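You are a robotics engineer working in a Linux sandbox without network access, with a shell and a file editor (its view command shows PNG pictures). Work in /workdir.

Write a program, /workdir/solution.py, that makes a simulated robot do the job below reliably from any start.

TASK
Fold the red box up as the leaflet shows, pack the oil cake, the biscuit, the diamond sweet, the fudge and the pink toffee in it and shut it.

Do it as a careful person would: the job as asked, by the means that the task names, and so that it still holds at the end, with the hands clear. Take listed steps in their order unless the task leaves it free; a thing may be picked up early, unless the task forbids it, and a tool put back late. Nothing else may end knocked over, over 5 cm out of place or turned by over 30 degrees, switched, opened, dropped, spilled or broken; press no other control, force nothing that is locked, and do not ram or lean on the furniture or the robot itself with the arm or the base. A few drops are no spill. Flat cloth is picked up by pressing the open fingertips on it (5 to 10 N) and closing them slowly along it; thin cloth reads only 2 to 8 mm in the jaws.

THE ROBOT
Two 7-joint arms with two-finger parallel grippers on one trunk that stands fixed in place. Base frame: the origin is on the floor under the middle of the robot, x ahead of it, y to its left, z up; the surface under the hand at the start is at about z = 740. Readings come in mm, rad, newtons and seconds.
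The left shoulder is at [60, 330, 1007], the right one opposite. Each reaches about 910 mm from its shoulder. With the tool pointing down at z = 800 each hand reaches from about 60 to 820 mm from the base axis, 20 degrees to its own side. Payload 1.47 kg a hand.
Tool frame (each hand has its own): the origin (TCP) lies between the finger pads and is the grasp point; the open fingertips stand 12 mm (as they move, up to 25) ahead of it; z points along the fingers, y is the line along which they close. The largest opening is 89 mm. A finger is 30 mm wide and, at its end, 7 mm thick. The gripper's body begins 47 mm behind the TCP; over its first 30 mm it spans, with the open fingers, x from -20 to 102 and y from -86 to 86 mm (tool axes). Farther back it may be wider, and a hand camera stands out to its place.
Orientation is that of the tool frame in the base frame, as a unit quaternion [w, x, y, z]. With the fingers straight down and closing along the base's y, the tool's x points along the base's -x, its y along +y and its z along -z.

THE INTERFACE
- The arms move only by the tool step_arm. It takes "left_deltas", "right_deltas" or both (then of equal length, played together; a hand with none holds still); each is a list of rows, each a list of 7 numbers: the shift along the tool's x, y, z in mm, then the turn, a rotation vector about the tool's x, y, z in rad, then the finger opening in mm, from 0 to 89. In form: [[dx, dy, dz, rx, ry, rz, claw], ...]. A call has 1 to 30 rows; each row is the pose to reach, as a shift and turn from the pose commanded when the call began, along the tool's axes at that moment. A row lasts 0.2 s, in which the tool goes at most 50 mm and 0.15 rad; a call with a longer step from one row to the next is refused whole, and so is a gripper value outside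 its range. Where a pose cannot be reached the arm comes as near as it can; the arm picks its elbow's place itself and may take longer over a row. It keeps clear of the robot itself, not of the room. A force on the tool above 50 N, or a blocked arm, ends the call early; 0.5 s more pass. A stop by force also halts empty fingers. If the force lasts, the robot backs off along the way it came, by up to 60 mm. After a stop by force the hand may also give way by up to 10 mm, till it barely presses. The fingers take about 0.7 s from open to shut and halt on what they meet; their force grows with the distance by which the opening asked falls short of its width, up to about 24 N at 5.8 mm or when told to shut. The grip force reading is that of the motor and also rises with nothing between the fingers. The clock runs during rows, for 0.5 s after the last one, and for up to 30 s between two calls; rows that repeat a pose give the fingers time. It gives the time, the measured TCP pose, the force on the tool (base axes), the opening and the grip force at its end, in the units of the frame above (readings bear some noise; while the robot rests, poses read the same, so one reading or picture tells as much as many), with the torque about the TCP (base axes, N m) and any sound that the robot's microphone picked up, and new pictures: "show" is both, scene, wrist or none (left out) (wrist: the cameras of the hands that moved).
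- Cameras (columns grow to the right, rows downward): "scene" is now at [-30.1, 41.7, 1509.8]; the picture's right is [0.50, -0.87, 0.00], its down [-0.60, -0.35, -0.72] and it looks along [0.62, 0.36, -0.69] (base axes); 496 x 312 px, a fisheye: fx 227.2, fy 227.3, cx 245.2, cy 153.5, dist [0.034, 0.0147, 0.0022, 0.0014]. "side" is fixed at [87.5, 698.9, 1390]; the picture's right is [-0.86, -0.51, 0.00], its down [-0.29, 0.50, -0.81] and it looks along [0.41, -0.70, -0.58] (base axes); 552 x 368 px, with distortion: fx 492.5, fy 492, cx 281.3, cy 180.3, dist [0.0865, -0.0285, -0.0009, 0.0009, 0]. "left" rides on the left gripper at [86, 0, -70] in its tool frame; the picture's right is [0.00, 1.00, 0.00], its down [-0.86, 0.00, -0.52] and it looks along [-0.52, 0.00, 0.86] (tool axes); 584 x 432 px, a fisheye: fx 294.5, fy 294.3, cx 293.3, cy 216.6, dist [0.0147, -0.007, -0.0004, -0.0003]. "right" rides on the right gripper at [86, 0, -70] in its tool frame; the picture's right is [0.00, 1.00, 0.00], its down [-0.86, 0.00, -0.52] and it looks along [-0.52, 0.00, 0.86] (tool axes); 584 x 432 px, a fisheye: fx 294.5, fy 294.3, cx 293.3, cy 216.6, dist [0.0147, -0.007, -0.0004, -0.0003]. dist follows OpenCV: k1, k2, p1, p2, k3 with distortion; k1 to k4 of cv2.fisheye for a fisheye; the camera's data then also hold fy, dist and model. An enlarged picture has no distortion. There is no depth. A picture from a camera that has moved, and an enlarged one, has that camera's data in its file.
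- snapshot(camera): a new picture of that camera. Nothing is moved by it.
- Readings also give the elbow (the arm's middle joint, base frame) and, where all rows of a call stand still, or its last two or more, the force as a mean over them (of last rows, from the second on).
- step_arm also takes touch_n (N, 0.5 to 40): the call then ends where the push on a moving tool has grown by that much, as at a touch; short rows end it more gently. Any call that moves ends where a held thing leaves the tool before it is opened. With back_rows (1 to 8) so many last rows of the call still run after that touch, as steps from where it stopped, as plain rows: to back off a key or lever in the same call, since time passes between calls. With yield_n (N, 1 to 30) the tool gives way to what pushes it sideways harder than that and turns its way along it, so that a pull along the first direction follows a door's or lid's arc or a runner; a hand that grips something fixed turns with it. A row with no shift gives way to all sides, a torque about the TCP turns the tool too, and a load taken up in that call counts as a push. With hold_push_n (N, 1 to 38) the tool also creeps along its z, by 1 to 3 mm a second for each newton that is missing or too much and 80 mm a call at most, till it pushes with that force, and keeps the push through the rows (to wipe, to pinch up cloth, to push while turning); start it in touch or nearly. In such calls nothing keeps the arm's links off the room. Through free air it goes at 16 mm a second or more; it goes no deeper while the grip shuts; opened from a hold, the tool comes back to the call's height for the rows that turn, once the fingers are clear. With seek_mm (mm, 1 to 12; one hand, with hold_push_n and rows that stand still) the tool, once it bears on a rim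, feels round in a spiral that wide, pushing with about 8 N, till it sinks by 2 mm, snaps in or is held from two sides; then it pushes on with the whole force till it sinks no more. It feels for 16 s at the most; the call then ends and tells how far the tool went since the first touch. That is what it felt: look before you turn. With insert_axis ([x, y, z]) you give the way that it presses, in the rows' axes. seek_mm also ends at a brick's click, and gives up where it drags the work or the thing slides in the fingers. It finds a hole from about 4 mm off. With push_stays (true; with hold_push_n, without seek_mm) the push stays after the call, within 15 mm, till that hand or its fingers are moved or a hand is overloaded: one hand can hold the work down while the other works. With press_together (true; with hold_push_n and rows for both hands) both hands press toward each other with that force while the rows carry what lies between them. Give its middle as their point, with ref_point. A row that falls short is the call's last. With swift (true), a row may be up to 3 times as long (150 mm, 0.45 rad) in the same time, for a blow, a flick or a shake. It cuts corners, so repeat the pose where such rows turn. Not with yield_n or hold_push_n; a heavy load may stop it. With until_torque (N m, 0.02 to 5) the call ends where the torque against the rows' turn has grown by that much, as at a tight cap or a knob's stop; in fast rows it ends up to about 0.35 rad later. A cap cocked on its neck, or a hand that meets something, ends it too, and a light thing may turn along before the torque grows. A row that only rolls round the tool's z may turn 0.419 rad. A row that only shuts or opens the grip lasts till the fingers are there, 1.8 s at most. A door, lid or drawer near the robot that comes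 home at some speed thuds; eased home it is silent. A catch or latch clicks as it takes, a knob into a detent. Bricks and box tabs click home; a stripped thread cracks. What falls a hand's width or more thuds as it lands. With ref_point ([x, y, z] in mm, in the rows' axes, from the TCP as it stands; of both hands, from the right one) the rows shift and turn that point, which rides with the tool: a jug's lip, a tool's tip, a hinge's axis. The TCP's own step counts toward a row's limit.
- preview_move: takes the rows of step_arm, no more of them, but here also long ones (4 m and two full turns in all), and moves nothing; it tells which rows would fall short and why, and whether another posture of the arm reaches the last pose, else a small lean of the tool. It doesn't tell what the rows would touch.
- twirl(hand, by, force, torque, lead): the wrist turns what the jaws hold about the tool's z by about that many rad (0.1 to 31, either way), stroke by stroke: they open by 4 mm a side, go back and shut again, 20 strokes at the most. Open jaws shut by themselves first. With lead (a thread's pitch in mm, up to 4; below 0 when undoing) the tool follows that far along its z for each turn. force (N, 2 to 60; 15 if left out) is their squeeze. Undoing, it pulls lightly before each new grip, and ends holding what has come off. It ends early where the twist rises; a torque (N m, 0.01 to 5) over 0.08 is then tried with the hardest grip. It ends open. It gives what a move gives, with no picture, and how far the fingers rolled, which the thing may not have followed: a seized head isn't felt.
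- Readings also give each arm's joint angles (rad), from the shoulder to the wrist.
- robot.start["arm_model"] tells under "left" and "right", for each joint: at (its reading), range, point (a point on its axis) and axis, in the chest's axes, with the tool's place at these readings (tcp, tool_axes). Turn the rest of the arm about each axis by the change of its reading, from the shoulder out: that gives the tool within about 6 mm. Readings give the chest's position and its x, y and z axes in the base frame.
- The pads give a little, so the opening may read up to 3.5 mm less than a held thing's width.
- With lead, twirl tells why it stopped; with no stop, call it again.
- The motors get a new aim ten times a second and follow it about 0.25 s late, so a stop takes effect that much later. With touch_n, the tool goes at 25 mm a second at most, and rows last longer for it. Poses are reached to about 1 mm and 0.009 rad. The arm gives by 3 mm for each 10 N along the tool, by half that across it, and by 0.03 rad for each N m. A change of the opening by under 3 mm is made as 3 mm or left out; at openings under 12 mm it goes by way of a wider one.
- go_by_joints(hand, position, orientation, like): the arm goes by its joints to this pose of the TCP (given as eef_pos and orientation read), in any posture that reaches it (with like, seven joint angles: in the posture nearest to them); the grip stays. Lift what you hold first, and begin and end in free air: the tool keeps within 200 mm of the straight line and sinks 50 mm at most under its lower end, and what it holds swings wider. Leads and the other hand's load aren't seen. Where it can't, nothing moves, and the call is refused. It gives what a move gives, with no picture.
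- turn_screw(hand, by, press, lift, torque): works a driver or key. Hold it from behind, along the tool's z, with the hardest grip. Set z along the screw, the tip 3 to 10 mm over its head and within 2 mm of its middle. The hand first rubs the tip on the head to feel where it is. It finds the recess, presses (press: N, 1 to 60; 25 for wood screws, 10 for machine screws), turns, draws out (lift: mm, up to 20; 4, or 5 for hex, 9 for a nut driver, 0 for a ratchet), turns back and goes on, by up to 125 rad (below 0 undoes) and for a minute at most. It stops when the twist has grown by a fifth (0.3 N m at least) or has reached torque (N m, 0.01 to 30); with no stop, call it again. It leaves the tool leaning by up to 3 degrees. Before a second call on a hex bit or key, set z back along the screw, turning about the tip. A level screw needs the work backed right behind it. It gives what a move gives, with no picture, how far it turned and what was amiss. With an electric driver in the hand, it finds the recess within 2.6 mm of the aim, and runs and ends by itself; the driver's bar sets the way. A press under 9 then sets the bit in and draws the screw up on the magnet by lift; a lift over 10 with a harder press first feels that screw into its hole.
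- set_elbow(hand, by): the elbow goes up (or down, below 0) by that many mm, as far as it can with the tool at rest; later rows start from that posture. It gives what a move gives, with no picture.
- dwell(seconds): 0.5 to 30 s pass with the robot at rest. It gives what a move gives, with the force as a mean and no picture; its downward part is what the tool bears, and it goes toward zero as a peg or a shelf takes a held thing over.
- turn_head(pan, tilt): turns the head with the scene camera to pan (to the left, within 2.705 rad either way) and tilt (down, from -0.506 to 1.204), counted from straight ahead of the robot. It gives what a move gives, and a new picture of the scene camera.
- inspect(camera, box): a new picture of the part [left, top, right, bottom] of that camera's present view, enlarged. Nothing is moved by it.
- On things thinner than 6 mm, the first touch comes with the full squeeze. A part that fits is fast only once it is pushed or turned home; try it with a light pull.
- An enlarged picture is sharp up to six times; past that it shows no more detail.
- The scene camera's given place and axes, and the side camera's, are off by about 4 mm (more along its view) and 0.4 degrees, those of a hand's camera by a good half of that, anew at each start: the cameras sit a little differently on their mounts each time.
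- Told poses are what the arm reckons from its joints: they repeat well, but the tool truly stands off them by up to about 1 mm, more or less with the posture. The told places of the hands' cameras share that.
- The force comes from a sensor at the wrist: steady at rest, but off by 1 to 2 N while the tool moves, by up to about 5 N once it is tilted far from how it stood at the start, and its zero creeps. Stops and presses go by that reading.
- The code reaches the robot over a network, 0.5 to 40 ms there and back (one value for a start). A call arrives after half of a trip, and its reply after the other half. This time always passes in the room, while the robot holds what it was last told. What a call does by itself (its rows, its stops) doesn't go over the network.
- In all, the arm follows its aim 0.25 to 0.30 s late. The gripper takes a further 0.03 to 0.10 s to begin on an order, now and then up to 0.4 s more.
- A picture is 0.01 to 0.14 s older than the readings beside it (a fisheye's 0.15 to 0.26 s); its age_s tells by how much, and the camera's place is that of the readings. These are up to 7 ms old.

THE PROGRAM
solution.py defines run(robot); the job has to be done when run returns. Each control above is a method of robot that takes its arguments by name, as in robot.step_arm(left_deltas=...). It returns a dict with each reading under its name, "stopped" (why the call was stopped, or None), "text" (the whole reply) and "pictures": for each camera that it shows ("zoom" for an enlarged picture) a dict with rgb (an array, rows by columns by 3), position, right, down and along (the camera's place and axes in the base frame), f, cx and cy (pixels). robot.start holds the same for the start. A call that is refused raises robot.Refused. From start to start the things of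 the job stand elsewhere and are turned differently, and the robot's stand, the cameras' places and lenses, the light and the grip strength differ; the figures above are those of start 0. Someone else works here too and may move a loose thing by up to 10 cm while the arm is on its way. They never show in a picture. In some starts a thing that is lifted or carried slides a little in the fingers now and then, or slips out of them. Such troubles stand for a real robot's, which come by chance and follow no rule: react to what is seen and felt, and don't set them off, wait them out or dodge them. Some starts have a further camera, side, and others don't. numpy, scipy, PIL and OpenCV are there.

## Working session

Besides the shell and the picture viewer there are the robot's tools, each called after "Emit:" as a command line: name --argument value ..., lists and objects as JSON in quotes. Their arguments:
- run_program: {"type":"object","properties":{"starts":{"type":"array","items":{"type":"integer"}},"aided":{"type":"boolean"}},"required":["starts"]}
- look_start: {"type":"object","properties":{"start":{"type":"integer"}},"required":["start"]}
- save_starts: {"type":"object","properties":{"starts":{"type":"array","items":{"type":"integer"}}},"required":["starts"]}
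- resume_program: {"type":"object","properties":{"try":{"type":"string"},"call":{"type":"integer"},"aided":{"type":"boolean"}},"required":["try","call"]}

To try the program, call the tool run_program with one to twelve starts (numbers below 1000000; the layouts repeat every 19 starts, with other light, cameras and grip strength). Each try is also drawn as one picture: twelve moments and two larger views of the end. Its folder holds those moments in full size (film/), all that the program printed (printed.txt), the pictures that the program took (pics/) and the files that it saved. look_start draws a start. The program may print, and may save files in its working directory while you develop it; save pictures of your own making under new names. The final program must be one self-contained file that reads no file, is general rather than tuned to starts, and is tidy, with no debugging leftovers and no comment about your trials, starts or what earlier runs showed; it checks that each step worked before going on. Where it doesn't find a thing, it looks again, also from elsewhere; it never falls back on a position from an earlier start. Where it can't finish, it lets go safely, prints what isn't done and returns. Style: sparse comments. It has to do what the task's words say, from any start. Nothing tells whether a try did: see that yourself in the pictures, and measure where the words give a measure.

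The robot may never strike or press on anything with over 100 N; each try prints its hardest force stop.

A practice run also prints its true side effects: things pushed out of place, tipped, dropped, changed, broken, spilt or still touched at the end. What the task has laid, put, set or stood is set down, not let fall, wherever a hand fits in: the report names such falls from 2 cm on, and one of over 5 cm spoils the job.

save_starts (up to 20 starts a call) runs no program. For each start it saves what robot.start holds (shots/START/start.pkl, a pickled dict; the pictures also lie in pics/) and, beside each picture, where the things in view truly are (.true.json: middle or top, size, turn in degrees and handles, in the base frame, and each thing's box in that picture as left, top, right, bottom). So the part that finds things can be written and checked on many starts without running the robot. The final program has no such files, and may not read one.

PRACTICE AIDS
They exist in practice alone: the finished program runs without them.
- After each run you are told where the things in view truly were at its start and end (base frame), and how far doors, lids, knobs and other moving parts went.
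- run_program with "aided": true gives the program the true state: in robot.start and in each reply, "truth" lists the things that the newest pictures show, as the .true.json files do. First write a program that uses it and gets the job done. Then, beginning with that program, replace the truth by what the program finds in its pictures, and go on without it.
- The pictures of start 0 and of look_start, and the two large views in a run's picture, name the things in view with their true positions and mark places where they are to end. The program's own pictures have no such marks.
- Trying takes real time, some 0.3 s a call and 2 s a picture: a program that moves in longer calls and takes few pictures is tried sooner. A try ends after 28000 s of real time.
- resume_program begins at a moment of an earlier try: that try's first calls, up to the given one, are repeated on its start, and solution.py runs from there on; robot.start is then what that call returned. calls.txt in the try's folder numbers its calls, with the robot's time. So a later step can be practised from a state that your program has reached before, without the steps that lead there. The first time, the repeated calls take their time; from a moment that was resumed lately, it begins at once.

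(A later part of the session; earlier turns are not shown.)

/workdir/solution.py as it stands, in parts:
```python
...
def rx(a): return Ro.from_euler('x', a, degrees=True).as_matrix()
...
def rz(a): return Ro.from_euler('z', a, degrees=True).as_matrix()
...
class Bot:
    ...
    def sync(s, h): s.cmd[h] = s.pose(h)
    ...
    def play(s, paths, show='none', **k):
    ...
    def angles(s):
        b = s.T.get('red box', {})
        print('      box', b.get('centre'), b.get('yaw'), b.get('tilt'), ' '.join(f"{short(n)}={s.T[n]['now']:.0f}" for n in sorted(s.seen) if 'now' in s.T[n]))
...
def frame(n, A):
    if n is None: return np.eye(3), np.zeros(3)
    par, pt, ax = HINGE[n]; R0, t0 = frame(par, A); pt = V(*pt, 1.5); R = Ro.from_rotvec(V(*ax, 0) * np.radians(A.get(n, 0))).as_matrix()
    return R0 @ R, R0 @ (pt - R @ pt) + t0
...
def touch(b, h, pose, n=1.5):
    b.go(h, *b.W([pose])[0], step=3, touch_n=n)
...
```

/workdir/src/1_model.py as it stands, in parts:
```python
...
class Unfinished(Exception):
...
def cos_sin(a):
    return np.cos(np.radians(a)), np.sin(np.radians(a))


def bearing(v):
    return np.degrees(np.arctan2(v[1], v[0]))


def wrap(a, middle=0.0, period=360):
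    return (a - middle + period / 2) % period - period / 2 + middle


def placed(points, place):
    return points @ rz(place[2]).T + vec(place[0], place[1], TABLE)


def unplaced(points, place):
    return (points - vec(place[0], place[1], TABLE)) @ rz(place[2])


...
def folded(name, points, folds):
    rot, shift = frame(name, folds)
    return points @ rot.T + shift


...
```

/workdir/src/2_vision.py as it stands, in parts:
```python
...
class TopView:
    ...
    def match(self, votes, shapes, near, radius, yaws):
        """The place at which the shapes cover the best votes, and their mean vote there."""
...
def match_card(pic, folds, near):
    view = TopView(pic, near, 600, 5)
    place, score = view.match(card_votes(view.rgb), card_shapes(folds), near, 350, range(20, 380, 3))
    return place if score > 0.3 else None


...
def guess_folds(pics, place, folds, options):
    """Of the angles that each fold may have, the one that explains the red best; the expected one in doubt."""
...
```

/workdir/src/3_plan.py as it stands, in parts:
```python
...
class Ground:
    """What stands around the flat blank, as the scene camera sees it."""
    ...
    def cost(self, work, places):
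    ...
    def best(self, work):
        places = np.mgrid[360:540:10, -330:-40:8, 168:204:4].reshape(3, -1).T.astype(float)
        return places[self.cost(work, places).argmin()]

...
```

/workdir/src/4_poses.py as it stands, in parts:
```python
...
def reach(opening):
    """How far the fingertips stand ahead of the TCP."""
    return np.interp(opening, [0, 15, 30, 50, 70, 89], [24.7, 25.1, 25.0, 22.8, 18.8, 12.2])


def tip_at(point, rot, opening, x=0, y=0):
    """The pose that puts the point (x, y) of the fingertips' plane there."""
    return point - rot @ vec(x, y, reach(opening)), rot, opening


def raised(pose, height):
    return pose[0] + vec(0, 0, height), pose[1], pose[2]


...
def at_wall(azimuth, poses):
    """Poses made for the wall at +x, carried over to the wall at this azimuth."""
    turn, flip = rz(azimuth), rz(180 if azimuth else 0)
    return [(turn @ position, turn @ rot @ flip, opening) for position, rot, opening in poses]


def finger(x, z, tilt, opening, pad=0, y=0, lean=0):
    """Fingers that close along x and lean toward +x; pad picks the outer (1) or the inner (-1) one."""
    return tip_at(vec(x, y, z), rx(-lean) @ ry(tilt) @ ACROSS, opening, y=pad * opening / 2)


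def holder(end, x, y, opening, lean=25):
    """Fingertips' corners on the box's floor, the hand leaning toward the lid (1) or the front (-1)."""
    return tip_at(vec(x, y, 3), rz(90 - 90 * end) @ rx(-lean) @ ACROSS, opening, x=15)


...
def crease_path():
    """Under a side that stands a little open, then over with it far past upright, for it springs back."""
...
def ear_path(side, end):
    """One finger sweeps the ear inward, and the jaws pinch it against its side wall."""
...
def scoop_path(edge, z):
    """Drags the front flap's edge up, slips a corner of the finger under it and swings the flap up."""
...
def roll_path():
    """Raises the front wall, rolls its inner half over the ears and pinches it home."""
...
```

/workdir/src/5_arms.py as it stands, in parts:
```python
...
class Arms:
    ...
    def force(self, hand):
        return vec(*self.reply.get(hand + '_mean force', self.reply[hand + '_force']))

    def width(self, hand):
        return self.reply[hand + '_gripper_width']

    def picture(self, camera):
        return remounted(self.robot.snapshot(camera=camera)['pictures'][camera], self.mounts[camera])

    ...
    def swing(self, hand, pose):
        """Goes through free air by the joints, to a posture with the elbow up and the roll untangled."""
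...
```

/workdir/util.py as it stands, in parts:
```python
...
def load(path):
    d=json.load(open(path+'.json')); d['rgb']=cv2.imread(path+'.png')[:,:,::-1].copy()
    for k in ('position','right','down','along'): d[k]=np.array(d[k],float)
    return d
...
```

```bash
cd /workdir; cat >> src/4_poses.py <<'E'
def wall(z, opening, tilt=0):
    """Astride the front wall, the tray tipped over its front edge by tilt."""
    position, rot, _ = at_wall(-90, [finger(78, z, 0, opening)])[0]
    return folded('floor', position, {'floor': tilt}), rx(tilt) @ rot, opening


def flap(name, angle, opening, **folds):
    """Astride a wing or the tuck flap, the hand coming from beyond the lid."""
    x, y, azimuth = 0, 303, 90
    if name != 'tuck':
        slant = np.interp(angle, (0, 30, 90), (10, 15, 45))
        x, y, azimuth = name[1] * np.interp(slant, (10, 45), (103, 100)), 243, 90 - name[1] * slant
    rot, shift = frame(name, {**folds, name: angle})
    return tip_at(rot @ vec(x, y, 1.5) + shift, rot @ rz(azimuth - 90) @ rx(-90) @ DOWN, opening)


def pusher(gap=0, **folds):
    """Closed fingers on the outside of the lid."""
    slope = sum(folds.values())
    pitch = np.interp(slope, (38, 60, 90, 130, 180), (28, 38, 52, 70, 75))
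    point = vec(0, 262, -gap - 7 * abs(cos_sin(slope - pitch)[0]))
    return tip_at(folded('lid', point, folds), rx(pitch - 90) @ DOWN, 0)


def ramp(y, z):
    """Closed fingers that slope over the front wall, to lead the tuck flap in behind it."""
    return tip_at(vec(0, y, z), rx(25) @ rz(180) @ ACROSS, 0, x=-15)


E
cat > src/6_job.py <<'E'
# ---------------------------------------------------------------- the job

class Job(Arms):
    def __init__(self, robot):
        super().__init__(robot)
        self.place, self.folds, self.ground = vec(480, -150, 180), {}, None

    def world(self, pose):
        return placed(pose[0], self.place), rz(self.place[2]) @ pose[1], pose[2]

    def do(self, **paths):
        self.play({hand: [self.world(pose) for pose in path] for hand, path in paths.items()})

    def feel(self, hand, pose, force):
        return self.touch(hand, self.world(pose), force)

    def tip(self, hand, x=0):
        position, rot = self.pose(hand)
        return unplaced(position + rot @ vec(x, 0, reach(self.aim[hand][2])), self.place)

    def attempt(self, what, step, *args):
        if not any(step(*args) for _ in range(3)):
            raise Unfinished(f'could not {what}')

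    # ------------------------------------------------------------ looking

    def stand_aside(self):
        self.swing('left', (vec(300, 480, 1050), rz(90) @ DOWN, 89))
        self.swing('right', (vec(280, -520, 1050), rz(-90) @ DOWN, 89))

    def find_card(self):
        self.stand_aside()
        for pan, tilt in ((-0.2, 0.95), (-0.7, 0.9), (0.4, 0.9)):
            self.reply = self.robot.turn_head(pan=pan, tilt=tilt)
            pic = self.picture('scene')
            place = match_card(pic, self.folds, self.place)
            if place is not None:
                self.place = place
                self.ground = self.ground or Ground(pic, place)
                return
        raise Unfinished('the red box was not found')

    def calibrate(self, hand):
        """Finds how a hand's camera sits on its mount, from four views of the flat blank."""
        sign, pics = 1 if hand == 'right' else -1, []
        middle = placed(vec(0, 90 * sign, 270), self.place)
        for x, y, azimuth in ((-130, 60, 120), (50, 60, 120), (50, -30, 10), (-20, -130, -100)):
            way = middle + vec(x, sign * y, 0) - SHOULDERS[hand]
            position = SHOULDERS[hand] + way * min(1, 600 / np.linalg.norm(way))
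            position[0] = min(position[0], 540)
            pose = position, rz(sign * azimuth - 180) @ DOWN, 89
            self.play({hand: [pose] * 3})
            pics.append(self.picture(hand))
        place, _, mount, share = fit_card(pics, self.place, self.folds, calibrate=True)
        if share > 0.6:
            self.place, self.mounts[hand] = place, mount
        else:
            self.find_card()
        return share > 0.6

    def park(self):
        paths = {}
        for hand, y in (('left', -170), ('right', 200)):
            position, rot, opening = self.aim[hand]
            position, rot = unplaced(position, self.place), rz(-self.place[2]) @ rot
            position[2] = max(position[2], 110)
            azimuth = bearing(rot[:, 0]) if hand == 'left' else 90
            paths[hand] = [(position, rot, opening)] + [(vec(0, y, 200), rz(azimuth - 90) @ ACROSS, 89)] * 3
        self.do(**paths)

    def turn_left(self, azimuth):
        """Turns the parked left hand, so that its camera stands at this azimuth of the box frame."""
        pose = self.world((vec(0, -170, 200), rz(azimuth - 90) @ ACROSS, 89))
        if abs(wrap(bearing(pose[1][:, 0]) - bearing(self.aim['left'][1][:, 0]))) > 30:
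            self.swing('left', pose)

    def look(self, options=None, loose=()):
        """Finds the box anew, with the folds named in options at one of the angles given there."""
        for _ in range(2):
            self.park()
            pics = [self.picture('right')]
            folds = guess_folds(pics, self.place, self.folds, options or {})
            place, folds, _, share = fit_card(pics, self.place, folds, loose)
            if share > 0.5:
                self.place, self.folds = place, folds
                return
            self.find_card()
        raise Unfinished('the red box does not look as it should')

    # ------------------------------------------------------------ the tray

    def arrange(self):
        """Slides the blank, by two fingertips in its slots, to where both hands can work on it."""
        goal = self.ground.best(FOLDING)
        before, after = self.ground.cost(FOLDING, np.array([self.place, goal]))
        if before < after + 12:
            return True
        hook = holder(1, 0, -75, 64, 28)
        route = self.ground.route(self.place, goal)
        self.do(right=[raised(hook, 60), raised(hook, 6), hook]
                + [holder(1, 0, -75 + y, 64, 28) for y in (0,)])
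        self.do(right=[raised(holder(1, 0, -75 + y, 64, 28), -4) for y in (0, 0, 3, 6, 3, 0, -3, -6, -3, 0, 0, 0)])
        if self.tip('right', 15)[2] < 1.8:
            path = []
            for self.place in route:
                path.append(self.world(raised(hook, -4)))
            self.play({'right': path + path[-1:]}, 12)
        self.do(right=[raised(hook, 20)])
        self.look()
        return False

    @contextmanager
    def holding(self, hand, pose, pushes=(9, 17, 24, 28)):
        """Presses the box's floor down, in stages that each take out the sideways load."""
        if not self.feel(hand, raised(pose, -8), 2):
            raise Unfinished("the box's floor was not felt")
        strain = self.pose(hand)[1][:, 2] * pushes[-1] * 0.8
        for push in pushes:
            sideways = self.force(hand) * (1, 1, 0)
            strain += sideways
            self.sync(hand)
            position, rot, opening = self.aim[hand]
            self.play({hand: [(position + sideways * t, rot, opening) for t in (0.5, 1, 1, 1, 1)]},
                      hold_push_n=push, push_stays=True)
        try:
            yield
        finally:
            self.sync(hand)
            here = self.aim[hand]
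            self.aim[hand] = (here[0] + strain, *here[1:])
            self.play({hand: [(here[0] + strain / 2, *here[1:])] + [raised(here, z) for z in (0, 8, 20, 20)]})
            self.sync(hand)

    def bite(self, hand, azimuth, edge, force):
        """Slides a pad along the table into a flap's edge till it grips; gives the pad's x and z, or None."""
        def pad(x, z):
            return at_wall(azimuth, [finger(x, z, 6, 40, 1)])[0]

        idle, outward = self.force(hand), rz(self.place[2] + azimuth)[:, 0]
        self.feel(hand, pad(edge + 8, -5), 1.5)
        x, z = edge - 4.5, self.tip(hand)[2] - 3.6
        if z > 1.5:
            return None
        self.do(**{hand: [pad(edge + d, z) for d in (6, 3, -0.5, -4.5, -4.5, -4.5)]})
        for _ in range(3):
            missing = force - (self.force(hand) - idle) @ outward
            if abs(missing) < 1:
                break
            x -= np.clip(missing / 1.4, -3, 5)
            self.do(**{hand: [pad(x, z)] * 3})
        return (x, z) if (self.force(hand) - idle) @ outward > force / 2 else None

    def lift_side(self, hand, azimuth):
        """Opens a side by the friction of a pad on its edge, far enough for a finger to get under it."""
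        def pad(x, z):
            return at_wall(azimuth, [finger(81.5 + x, z, 6, 40, 1)])[0]

        def felt():
            return rz(-azimuth) @ self.tip(hand) + vec(20.8 - 81.5, 0, -2)

        def arc(angles):
            self.do(**{hand: [pad(radius * c, z + 1.5 * min(1, s * 10) + (radius + 3) * s)
                              for c, s in zip(*cos_sin([*angles, angles[-1]]))]})

        grip = self.bite(hand, azimuth, 131.5, 12.5)
        if not grip:
            return False
        error = felt()[0] - 49
        self.place[:2] += rz(self.place[2] + azimuth)[:2, 0] * error
        radius, z = grip[0] - error - 81.5, grip[1]
        arc(np.linspace(4, 32, 8))
        arc(np.linspace(32, 84 - bearing(felt()[::2]), 7)[1:])
        self.do(**{hand: [pad(30, 38.5), pad(38, 39), pad(57, 36)]})
        return True

    def fold_side(self, side):
        worker, helper, azimuth = ('left', 'right', 0) if side > 0 else ('right', 'left', 180)
        name, hold = ('side', side), holder(side, -20 * side, 0, 0)
        ears = [('ear', side, end) for end in (1, -1)]
        start = at_wall(azimuth, [finger(139.5, 5, 6, 40, 1)])[0]
        flat = self.folds.get(name, 0) < 12
        self.turn_left(90 * side)
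        self.do(**{helper: [raised(hold, 60), raised(hold, 4)], worker: [raised(start, 90)] + [start] * 2 * flat})
        with self.holding(helper, hold):
            if not flat or self.lift_side(worker, azimuth):
                self.do(**{worker: at_wall(azimuth, crease_path())})
                self.folds.update({name: 88, **dict.fromkeys(ears, -15)})
            self.do(**{worker: [raised(start, 90)]})
        self.look({name: range(0, 101, 10)}, [name, *ears])
        return self.folds[name] > 80

    def fold_ear(self, side, end):
        worker, helper = ('right', 'left')[::end]
        name, hold, path = ('ear', side, end), holder(-end, -20 * side, -30 * end, 60), ear_path(side, end)
        self.turn_left(-90 * end)
        self.do(**{helper: [raised(hold, 70), raised(hold, 4)], worker: path[:2]})
        with self.holding(helper, hold, (10,)):
            self.do(**{worker: path[2:]})
        self.folds[name] = 82
        self.look({name: (-20, 0, 20, 40)}, [('side', 1), ('side', -1)])
        return self.folds[name] > 60

    def roll_front(self):
        hold, start = holder(1, 0, 35, 50), at_wall(-90, [finger(194, 5, 6, 40, 1)])[0]
        flat, home = self.folds.get('front', 0) < 12, False
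        self.turn_left(180)
        self.do(right=[raised(hold, 70), raised(hold, 4)], left=[raised(start, 90)] + [start] * 2 * flat)
        with self.holding('right', hold):
            grip = flat and self.bite('left', -90, 186, 10)
            if grip:
                for path in scoop_path(*grip):
                    self.do(left=at_wall(-90, path))
            if grip or not flat:
                self.do(left=at_wall(-90, roll_path()))
                home = 7 < self.width('left') < 13
                self.do(left=[wall(5.5, 12)] * 2 + at_wall(-90, [finger(70, z, 0, 40) for z in (8, 8, 90)]))
            else:
                self.do(left=[raised(start, 90)])
            home = home and self.lock_tabs()
        self.folds.update(dict.fromkeys(('front', 'top', 'inner'), 90 * home))
        if home:
            self.folds.update({('side', 1): 90, ('side', -1): 90, ('ear', 1, -1): 90, ('ear', -1, -1): 90})
        self.look(None if home else {'front': range(0, 91, 10), 'top': range(0, 91, 15), 'inner': range(0, 91, 15)})
        return home

    def lock_tabs(self):
        """Presses the front wall's top down, which snaps the inner wall's tabs into their slots."""
        self.do(left=[wall(90, 0), wall(70, 0), wall(62, 0)])
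        if not self.feel('left', wall(45, 0), 3):
            self.do(left=[wall(80, 0)])
            return False
        self.do(left=[wall(z, 0) for z in (50, 46, 42, 38) for _ in range(4)])
        height = self.tip('left')[2]
        self.do(left=[wall(60, 0), wall(80, 0)])
        return 49 < height < 54.5

    def fold_tray(self):
        self.find_card()
        self.attempt('see the blank clearly', self.calibrate, 'right')
        self.look()
        self.attempt('slide the blank into reach', self.arrange)
        self.attempt('see the blank clearly', self.calibrate, 'left')
        self.look()
        for side in (1, -1):
            self.attempt('fold a side up', self.fold_side, side)
        for end in (1, -1):
            for side in (-1, 1):
                self.attempt('fold an ear in', self.fold_ear, side, end)
        self.attempt('roll the front wall over', self.roll_front)
E
cat > dev/spy.py <<'E'


# ======== practice harness (not part of the program)
import sys as _sys, pickle as _pk, traceback as _tb, time as _tm
np.set_printoptions(suppress=True, linewidth=200, precision=1)
_log = open('log.txt', 'w')
def note(*a): _log.write(' '.join(str(x) for x in a) + '\n'); _log.flush()
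_pics = []
def _short(n): return ''.join(w[0] for w in n.split()[2:]).upper()
class Spy:
    def __init__(s, robot):
        s.robot, s.start, s.n, s.T, s.job, s.last = robot, robot.start, 0, {}, None, {}
        s.Refused = robot.Refused
        for t in robot.start.get('truth') or []: s.T[t['name']] = t
    def __getattr__(s, name):
        def call(**k):
            s.n += 1; f = _sys._getframe(1); where = []
            while f:
                if f.f_code.co_name not in ('play', 'do', 'call', '<genexpr>', '<listcomp>', 'attempt', '__enter__', '__exit__', 'feel') and 'self' in f.f_locals and isinstance(f.f_locals['self'], Arms):
                    where.append(f.f_code.co_name); s.job = f.f_locals['self']
                f = f.f_back
            try: r = getattr(s.robot, name)(**k)
            except Exception as e: note(f'[{s.n}] REFUSED', name, where, e); raise
            seen = r.get('truth') or []
            for t in seen: s.T[t['name']] = t
            out = f"[{s.n}] {r.get('time', '')} {'<'.join(where[:2])} {name if name != 'step_arm' else ''}"
            if name == 'snapshot':
                _pics.append(dict(n=s.n, cam=k['camera'], where=where, pic=r['pictures'][k['camera']], truth={t['name']: t for t in seen}, all=dict(s.T), place=np.array(s.job.place), folds=dict(s.job.folds), mounts=dict(s.job.mounts)))
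            for h in ('left', 'right'):
                if h + '_deltas' in k or k.get('hand') == h:
                    F = np.array(r.get(h + '_mean force', r[h + '_force'])); q = np.degrees(r[h + '_joint angles']).round().astype(int)
                    out += f" |{h[0]} F={(F @ rz(s.job.place[2])).round(1)} w={r[h + '_gripper_width']}"
                    if r[h + '_grasp_force'] > 1 and r[h + '_gripper_width'] > 12: out += f" gf={r[h + '_grasp_force']}"
                    if h + '_deltas' in k and not r['stopped'] and 'hold_push_n' not in k:
                        p, R, _ = s.job.aim[h]; e = np.array(r[h + '_eef_pos']) - p - R @ k[h + '_deltas'][-1][:3]
                        if np.linalg.norm(e) > 2 + np.linalg.norm(F) * .8: out += f' ERR={e.round(1)}'
                    if name != 'step_arm' or abs(q[2]) > 75 or abs(q[4]) > 100 or abs(q[6]) > 168 or q[3] > 170: out += f' q={q}'
            if r.get('heard'): out += f" HEARD {r['heard']}"
            if r.get('stopped') and 'as much as was asked' not in r['stopped']: out += ' STOP ' + r['stopped'][:160]
            odd = [l for l in r['text'].split('\n') if l and not re.match(r'(left|right)_|time|chest|head|stopped|heard|truth|pictures|age', l)]
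            if odd and name == 'step_arm': out += ' ODD ' + ' / '.join(odd)[:260]
            for t in seen:
                if 'now' in t and abs(t['now'] - s.last.get(t['name'], 0)) > 2.5: out += f" {_short(t['name'])}={t['now']:.0f}"; s.last[t['name']] = t['now']
                elif 'centre' in t and 'now' not in t and np.linalg.norm(np.subtract(t['centre'], s.last.setdefault(t['name'], t['centre']))) > 6 and t['name'] not in ('cotton wick', 'oil cup'):
                    out += f" <{t['name']} {t['centre']} {t.get('yaw')} {t.get('tilt')}>"; s.last[t['name']] = t['centre']
            note(out)
            return r
        return call
def _watch(cls, name):
    f = getattr(cls, name)
    def g(self, *a, **k):
        r = f(self, *a, **k); b = self.robot.T.get('red box'); e = ''
        if b and name in ('look', 'calibrate'): e = f"err={np.r_[(self.place[:2] - b['centre'][:2]) @ rz(b['yaw'])[:2, :2], wrap(self.place[2] - b['yaw'])]}"
        note('   ==', name, a if name != 'look' else '', '->', r, self.place, e, {(n if isinstance(n, str) else n[0] + str(n[1:])).replace(' ', ''): round(float(v)) for n, v in self.folds.items() if name == 'look' and a and n in [*(a[0] or ()), *(a[1] if len(a) > 1 else ())]} or '', _share[-1:] if name in ('look', 'calibrate') else '')
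        return r
    setattr(cls, name, g)
_share = []; _fit = fit_card
def fit_card(*a, **k):
    r = _fit(*a, **k); _share.append(round(float(r[-1]), 2)); return r
for _n in ('look', 'calibrate', 'arrange', 'bite', 'fold_side', 'fold_ear', 'roll_front', 'lock_tabs', 'fold_flap', 'raise_lid', 'pick', 'put', 'pack', 'shut', 'grip_wall'):
    if hasattr(Job, _n): _watch(Job, _n)
_run = run
def run(robot):
    t0 = _tm.time()
    try: _run(Spy(robot))
    except Exception: note(_tb.format_exc())
    finally:
        note('real', round(_tm.time() - t0))
        if _pics and _pics[0]['truth']: _pk.dump(_pics, open('data.pkl', 'wb'))
E
cat > dev/t1.py <<'E'


def run(robot):
    Job(robot).fold_tray()
E
cat > mk.sh <<'E'
#!/bin/bash
cat src/[1-6]*.py "$@" > solution.py; python3 -m py_compile solution.py
E
./mk.sh dev/t1.py dev/spy.py
```

```text
(no output)
```

Emit:
run_program --starts '[14,17]' --aided true

```text
start 14: the program ran to its end; ended at 275 s after 136 calls; force stops 0; side effects: none; picture: runs/043_start14/film.png
truly, at the start (base frame, mm): red box middle [522.0, -128.0, 741.0], turned 170.0 degrees; oil cake middle [601.0, 210.0, 762.0], turned 91.0 degrees; red box inside top [522.0, -130.0, 743.0], turned 170.0 degrees; biscuit middle [562.0, 137.0, 756.0], turned 91.0 degrees; diamond sweet middle [519.0, 208.0, 756.0], turned 99.0 degrees; fudge middle [480.0, 135.0, 758.0], turned 175.0 degrees; pink toffee middle [437.0, 206.0, 757.0], turned 84.0 degrees; red box right side middle [417.0, -110.0, 741.0], turned to -0.0 degrees (shut 90.0, open 0.0); red box front wall middle [541.0, -23.0, 741.0], turned to -0.0 degrees (shut 90.0, open 0.0); red box right front ear middle [436.0, -4.0, 741.0], turned to -0.0 degrees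 (shut 90.0, open 0.0); red box wall top middle [546.0, 5.0, 741.0], turned to -0.0 degrees (shut 90.0, open 0.0); red box back wall middle [503.0, -233.0, 741.0], turned to -0.0 degrees (shut 90.0, open 0.0); red box left side middle [627.0, -147.0, 741.0], turned to -0.0 degrees (shut 90.0, open 0.0); red box inner wall middle [550.0, 33.0, 741.0], turned to 0.0 degrees (shut 90.0, open 0.0); red box right back ear middle [399.0, -214.0, 741.0], turned to 0.0 degrees (shut 90.0, open 0.0); red box left front ear middle [646.0, -41.0, 741.0], turned to -0.0 degrees (shut 90.0, open 0.0)
truly, at the end (base frame, mm): red box middle [457.0, -135.0, 741.0], turned -179.0 degrees; oil cake middle [601.0, 210.0, 762.0], turned 91.0 degrees; red box inside top [457.0, -137.0, 743.0], turned -179.0 degrees; biscuit middle [562.0, 137.0, 756.0], turned 91.0 degrees; diamond sweet middle [519.0, 208.0, 756.0], turned 99.0 degrees; fudge middle [480.0, 135.0, 758.0], turned 175.0 degrees; pink toffee middle [437.0, 206.0, 757.0], turned 84.0 degrees; red box wall top middle [456.0, -56.0, 792.0], turned to 87.8 degrees (shut 90.0, open 0.0); red box front wall middle [456.0, -53.0, 767.0], turned to 89.4 degrees (shut 90.0, open 0.0); red box lid middle [459.0, -343.0, 742.0], turned to -0.0 degrees (shut 90.0, open 0.0); red box inner wall middle [456.0, -60.0, 767.0], turned to 91.4 degrees (shut 90.0, open 0.0); red box right front ear middle [404.0, -57.0, 766.0], turned to 89.6 degrees (shut 90.0, open 0.0); red box left front ear middle [508.0, -56.0, 766.0], turned to 89.6 degrees (shut 90.0, open 0.0); red box left back ear middle [511.0, -217.0, 766.0], turned to 81.5 degrees (shut 90.0, open 0.0); red box right back ear middle [404.0, -217.0, 766.0], turned to 83.0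 degrees (shut 90.0, open 0.0); red box back wall middle [458.0, -242.0, 742.0], turned to 0.0 degrees (shut 90.0, open 0.0)
truly, parts that move: red box right side turns from 90 (shut) to 0 (open) degrees: -0 at the start, -0 to 150.6 on the way, 90.4 at the end; red box front wall turns from 90 (shut) to 0 (open) degrees: -0 at the start, -0 to 90.5 on the way, 89.4 at the end; red box right front ear turns from 90 (shut) to 0 (open) degrees: -0 at the start, -43.9 to 151.8 on the way, 89.6 at the end; red box wall top turns from 90 (shut) to 0 (open) degrees: -0 at the start, -0 to 87.8 on the way, 87.8 at the end; red box back wall turns from 90 (shut) to 0 (open) degrees: -0 at the start, -0 to 0.3 on the way, 0 at the end; red box left side turns from 90 (shut) to 0 (open) degrees: -0 at the start, -0 to 147 on the way, 90 at the end; red box inner wall turns from 90 (shut) to 0 (open) degrees: 0 at the start, 0 to 107 on the way, 91.4 at the end; red box right back ear turns from 90 (shut) to 0 (open) degrees: 0 at the start, -43.8 to 152.2 on the way, 83 at the end

start 17: the program ran to its end; ended at 82 s after 44 calls; force stops 0; side effects: none; picture: runs/043_start17/film.png
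truly, at the start (base frame, mm): red box middle [381.0, -150.0, 741.0], turned -83.0 degrees; oil cake middle [380.0, 39.0, 762.0], turned -72.0 degrees; red box inside top [383.0, -149.0, 743.0], turned -83.0 degrees; biscuit middle [396.0, 120.0, 756.0], turned -72.0 degrees; diamond sweet middle [458.0, 65.0, 756.0], turned -64.0 degrees; fudge middle [474.0, 146.0, 758.0], turned 12.0 degrees; pink toffee middle [535.0, 90.0, 757.0], turned -79.0 degrees; red box back wall middle [487.0, -136.0, 741.0], turned to -0.0 degrees (shut 90.0, open 0.0); cotton wick middle [445.0, 252.0, 757.0], turned 90.0 degrees; cotton wick middle [395.0, 252.0, 757.0], turned 90.0 degrees; cotton wick middle [495.0, 252.0, 757.0], turned 90.0 degrees; leaf-lined board middle [446.0, 99.0, 744.0], turned -72.0 degrees; red box left back ear middle [472.0, -30.0, 741.0], turned to 0.0 degrees (shut 90.0, open 0.0); red box left side middle [367.0, -44.0, 741.0], turned to 0.0 degrees (shut 90.0, open 0.0); red box right back ear middle [500.0, -241.0, 741.0], turned to 0.0 degrees (shut 90.0, open 0.0); red box right side middle [395.0, -255.0, 741.0], turned to -0.0 degrees (shut 90.0, open 0.0)
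truly, at the end (base frame, mm): red box middle [468.0, -209.0, 742.0], turned -180.0 degrees; oil cake middle [424.0, 55.0, 762.0], turned -64.0 degrees; red box inside top [468.0, -210.0, 743.0], turned -180.0 degrees; biscuit middle [429.0, 137.0, 756.0], turned -63.0 degrees; diamond sweet middle [497.0, 91.0, 756.0], turned -56.0 degrees; fudge middle [502.0, 173.0, 758.0], turned 21.0 degrees; pink toffee middle [571.0, 127.0, 757.0], turned -71.0 degrees; red box lid middle [469.0, -417.0, 741.0], turned to 0.0 degrees (shut 90.0, open 0.0); red box inner wall middle [467.0, -46.0, 742.0], turned to 0.1 degrees (shut 90.0, open 0.0); red box wall top middle [467.0, -74.0, 742.0], turned to 0.2 degrees (shut 90.0, open 0.0); red box front wall middle [467.0, -102.0, 742.0], turned to 0.1 degrees (shut 90.0, open 0.0); red box back wall middle [468.0, -316.0, 742.0], turned to -0.0 degrees (shut 90.0, open 0.0); red box left lid wing middle [565.0, -420.0, 742.0], turned to 0.1 degrees (shut 90.0, open 0.0); red box right lid wing middle [373.0, -421.0, 742.0], turned to 0.1 degrees (shut 90.0, open 0.0); red box lid flap middle [470.0, -514.0, 742.0], turned to 0.0 degrees (shut 90.0, open 0.0); red box left front ear middle [573.0, -101.0, 742.0], turned to 0.2 degrees (shut 90.0, open 0.0)
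truly, parts that move: red box back wall turns from 90 (shut) to 0 (open) degrees: -0 at the start, -0 to -0 on the way, -0 at the end; red box left back ear turns from 90 (shut) to 0 (open) degrees: 0 at the start, 0 to 0 on the way, 0 at the end; red box left side turns from 90 (shut) to 0 (open) degrees: 0 at the start, 0 to 0.1 on the way, 0.1 at the end; red box right back ear turns from 90 (shut) to 0 (open) degrees: 0 at the start, 0 to 0 on the way, 0 at the end; red box right side turns from 90 (shut) to 0 (open) degrees: -0 at the start, -0 to 0.2 on the way, 0.2 at the end; red box lid turns from 90 (shut) to 0 (open) degrees: 0 at the start, 0 to 0 on the way, 0 at the end; red box front wall turns from 90 (shut) to 0 (open) degrees: -0 at the start, -0 to 0.1 on the way, 0.1 at the end; red box left lid wing turns from 90 (shut) to 0 (open) degrees: 0 at the start, 0 to 0.1 on the way, 0.1 at the end
```

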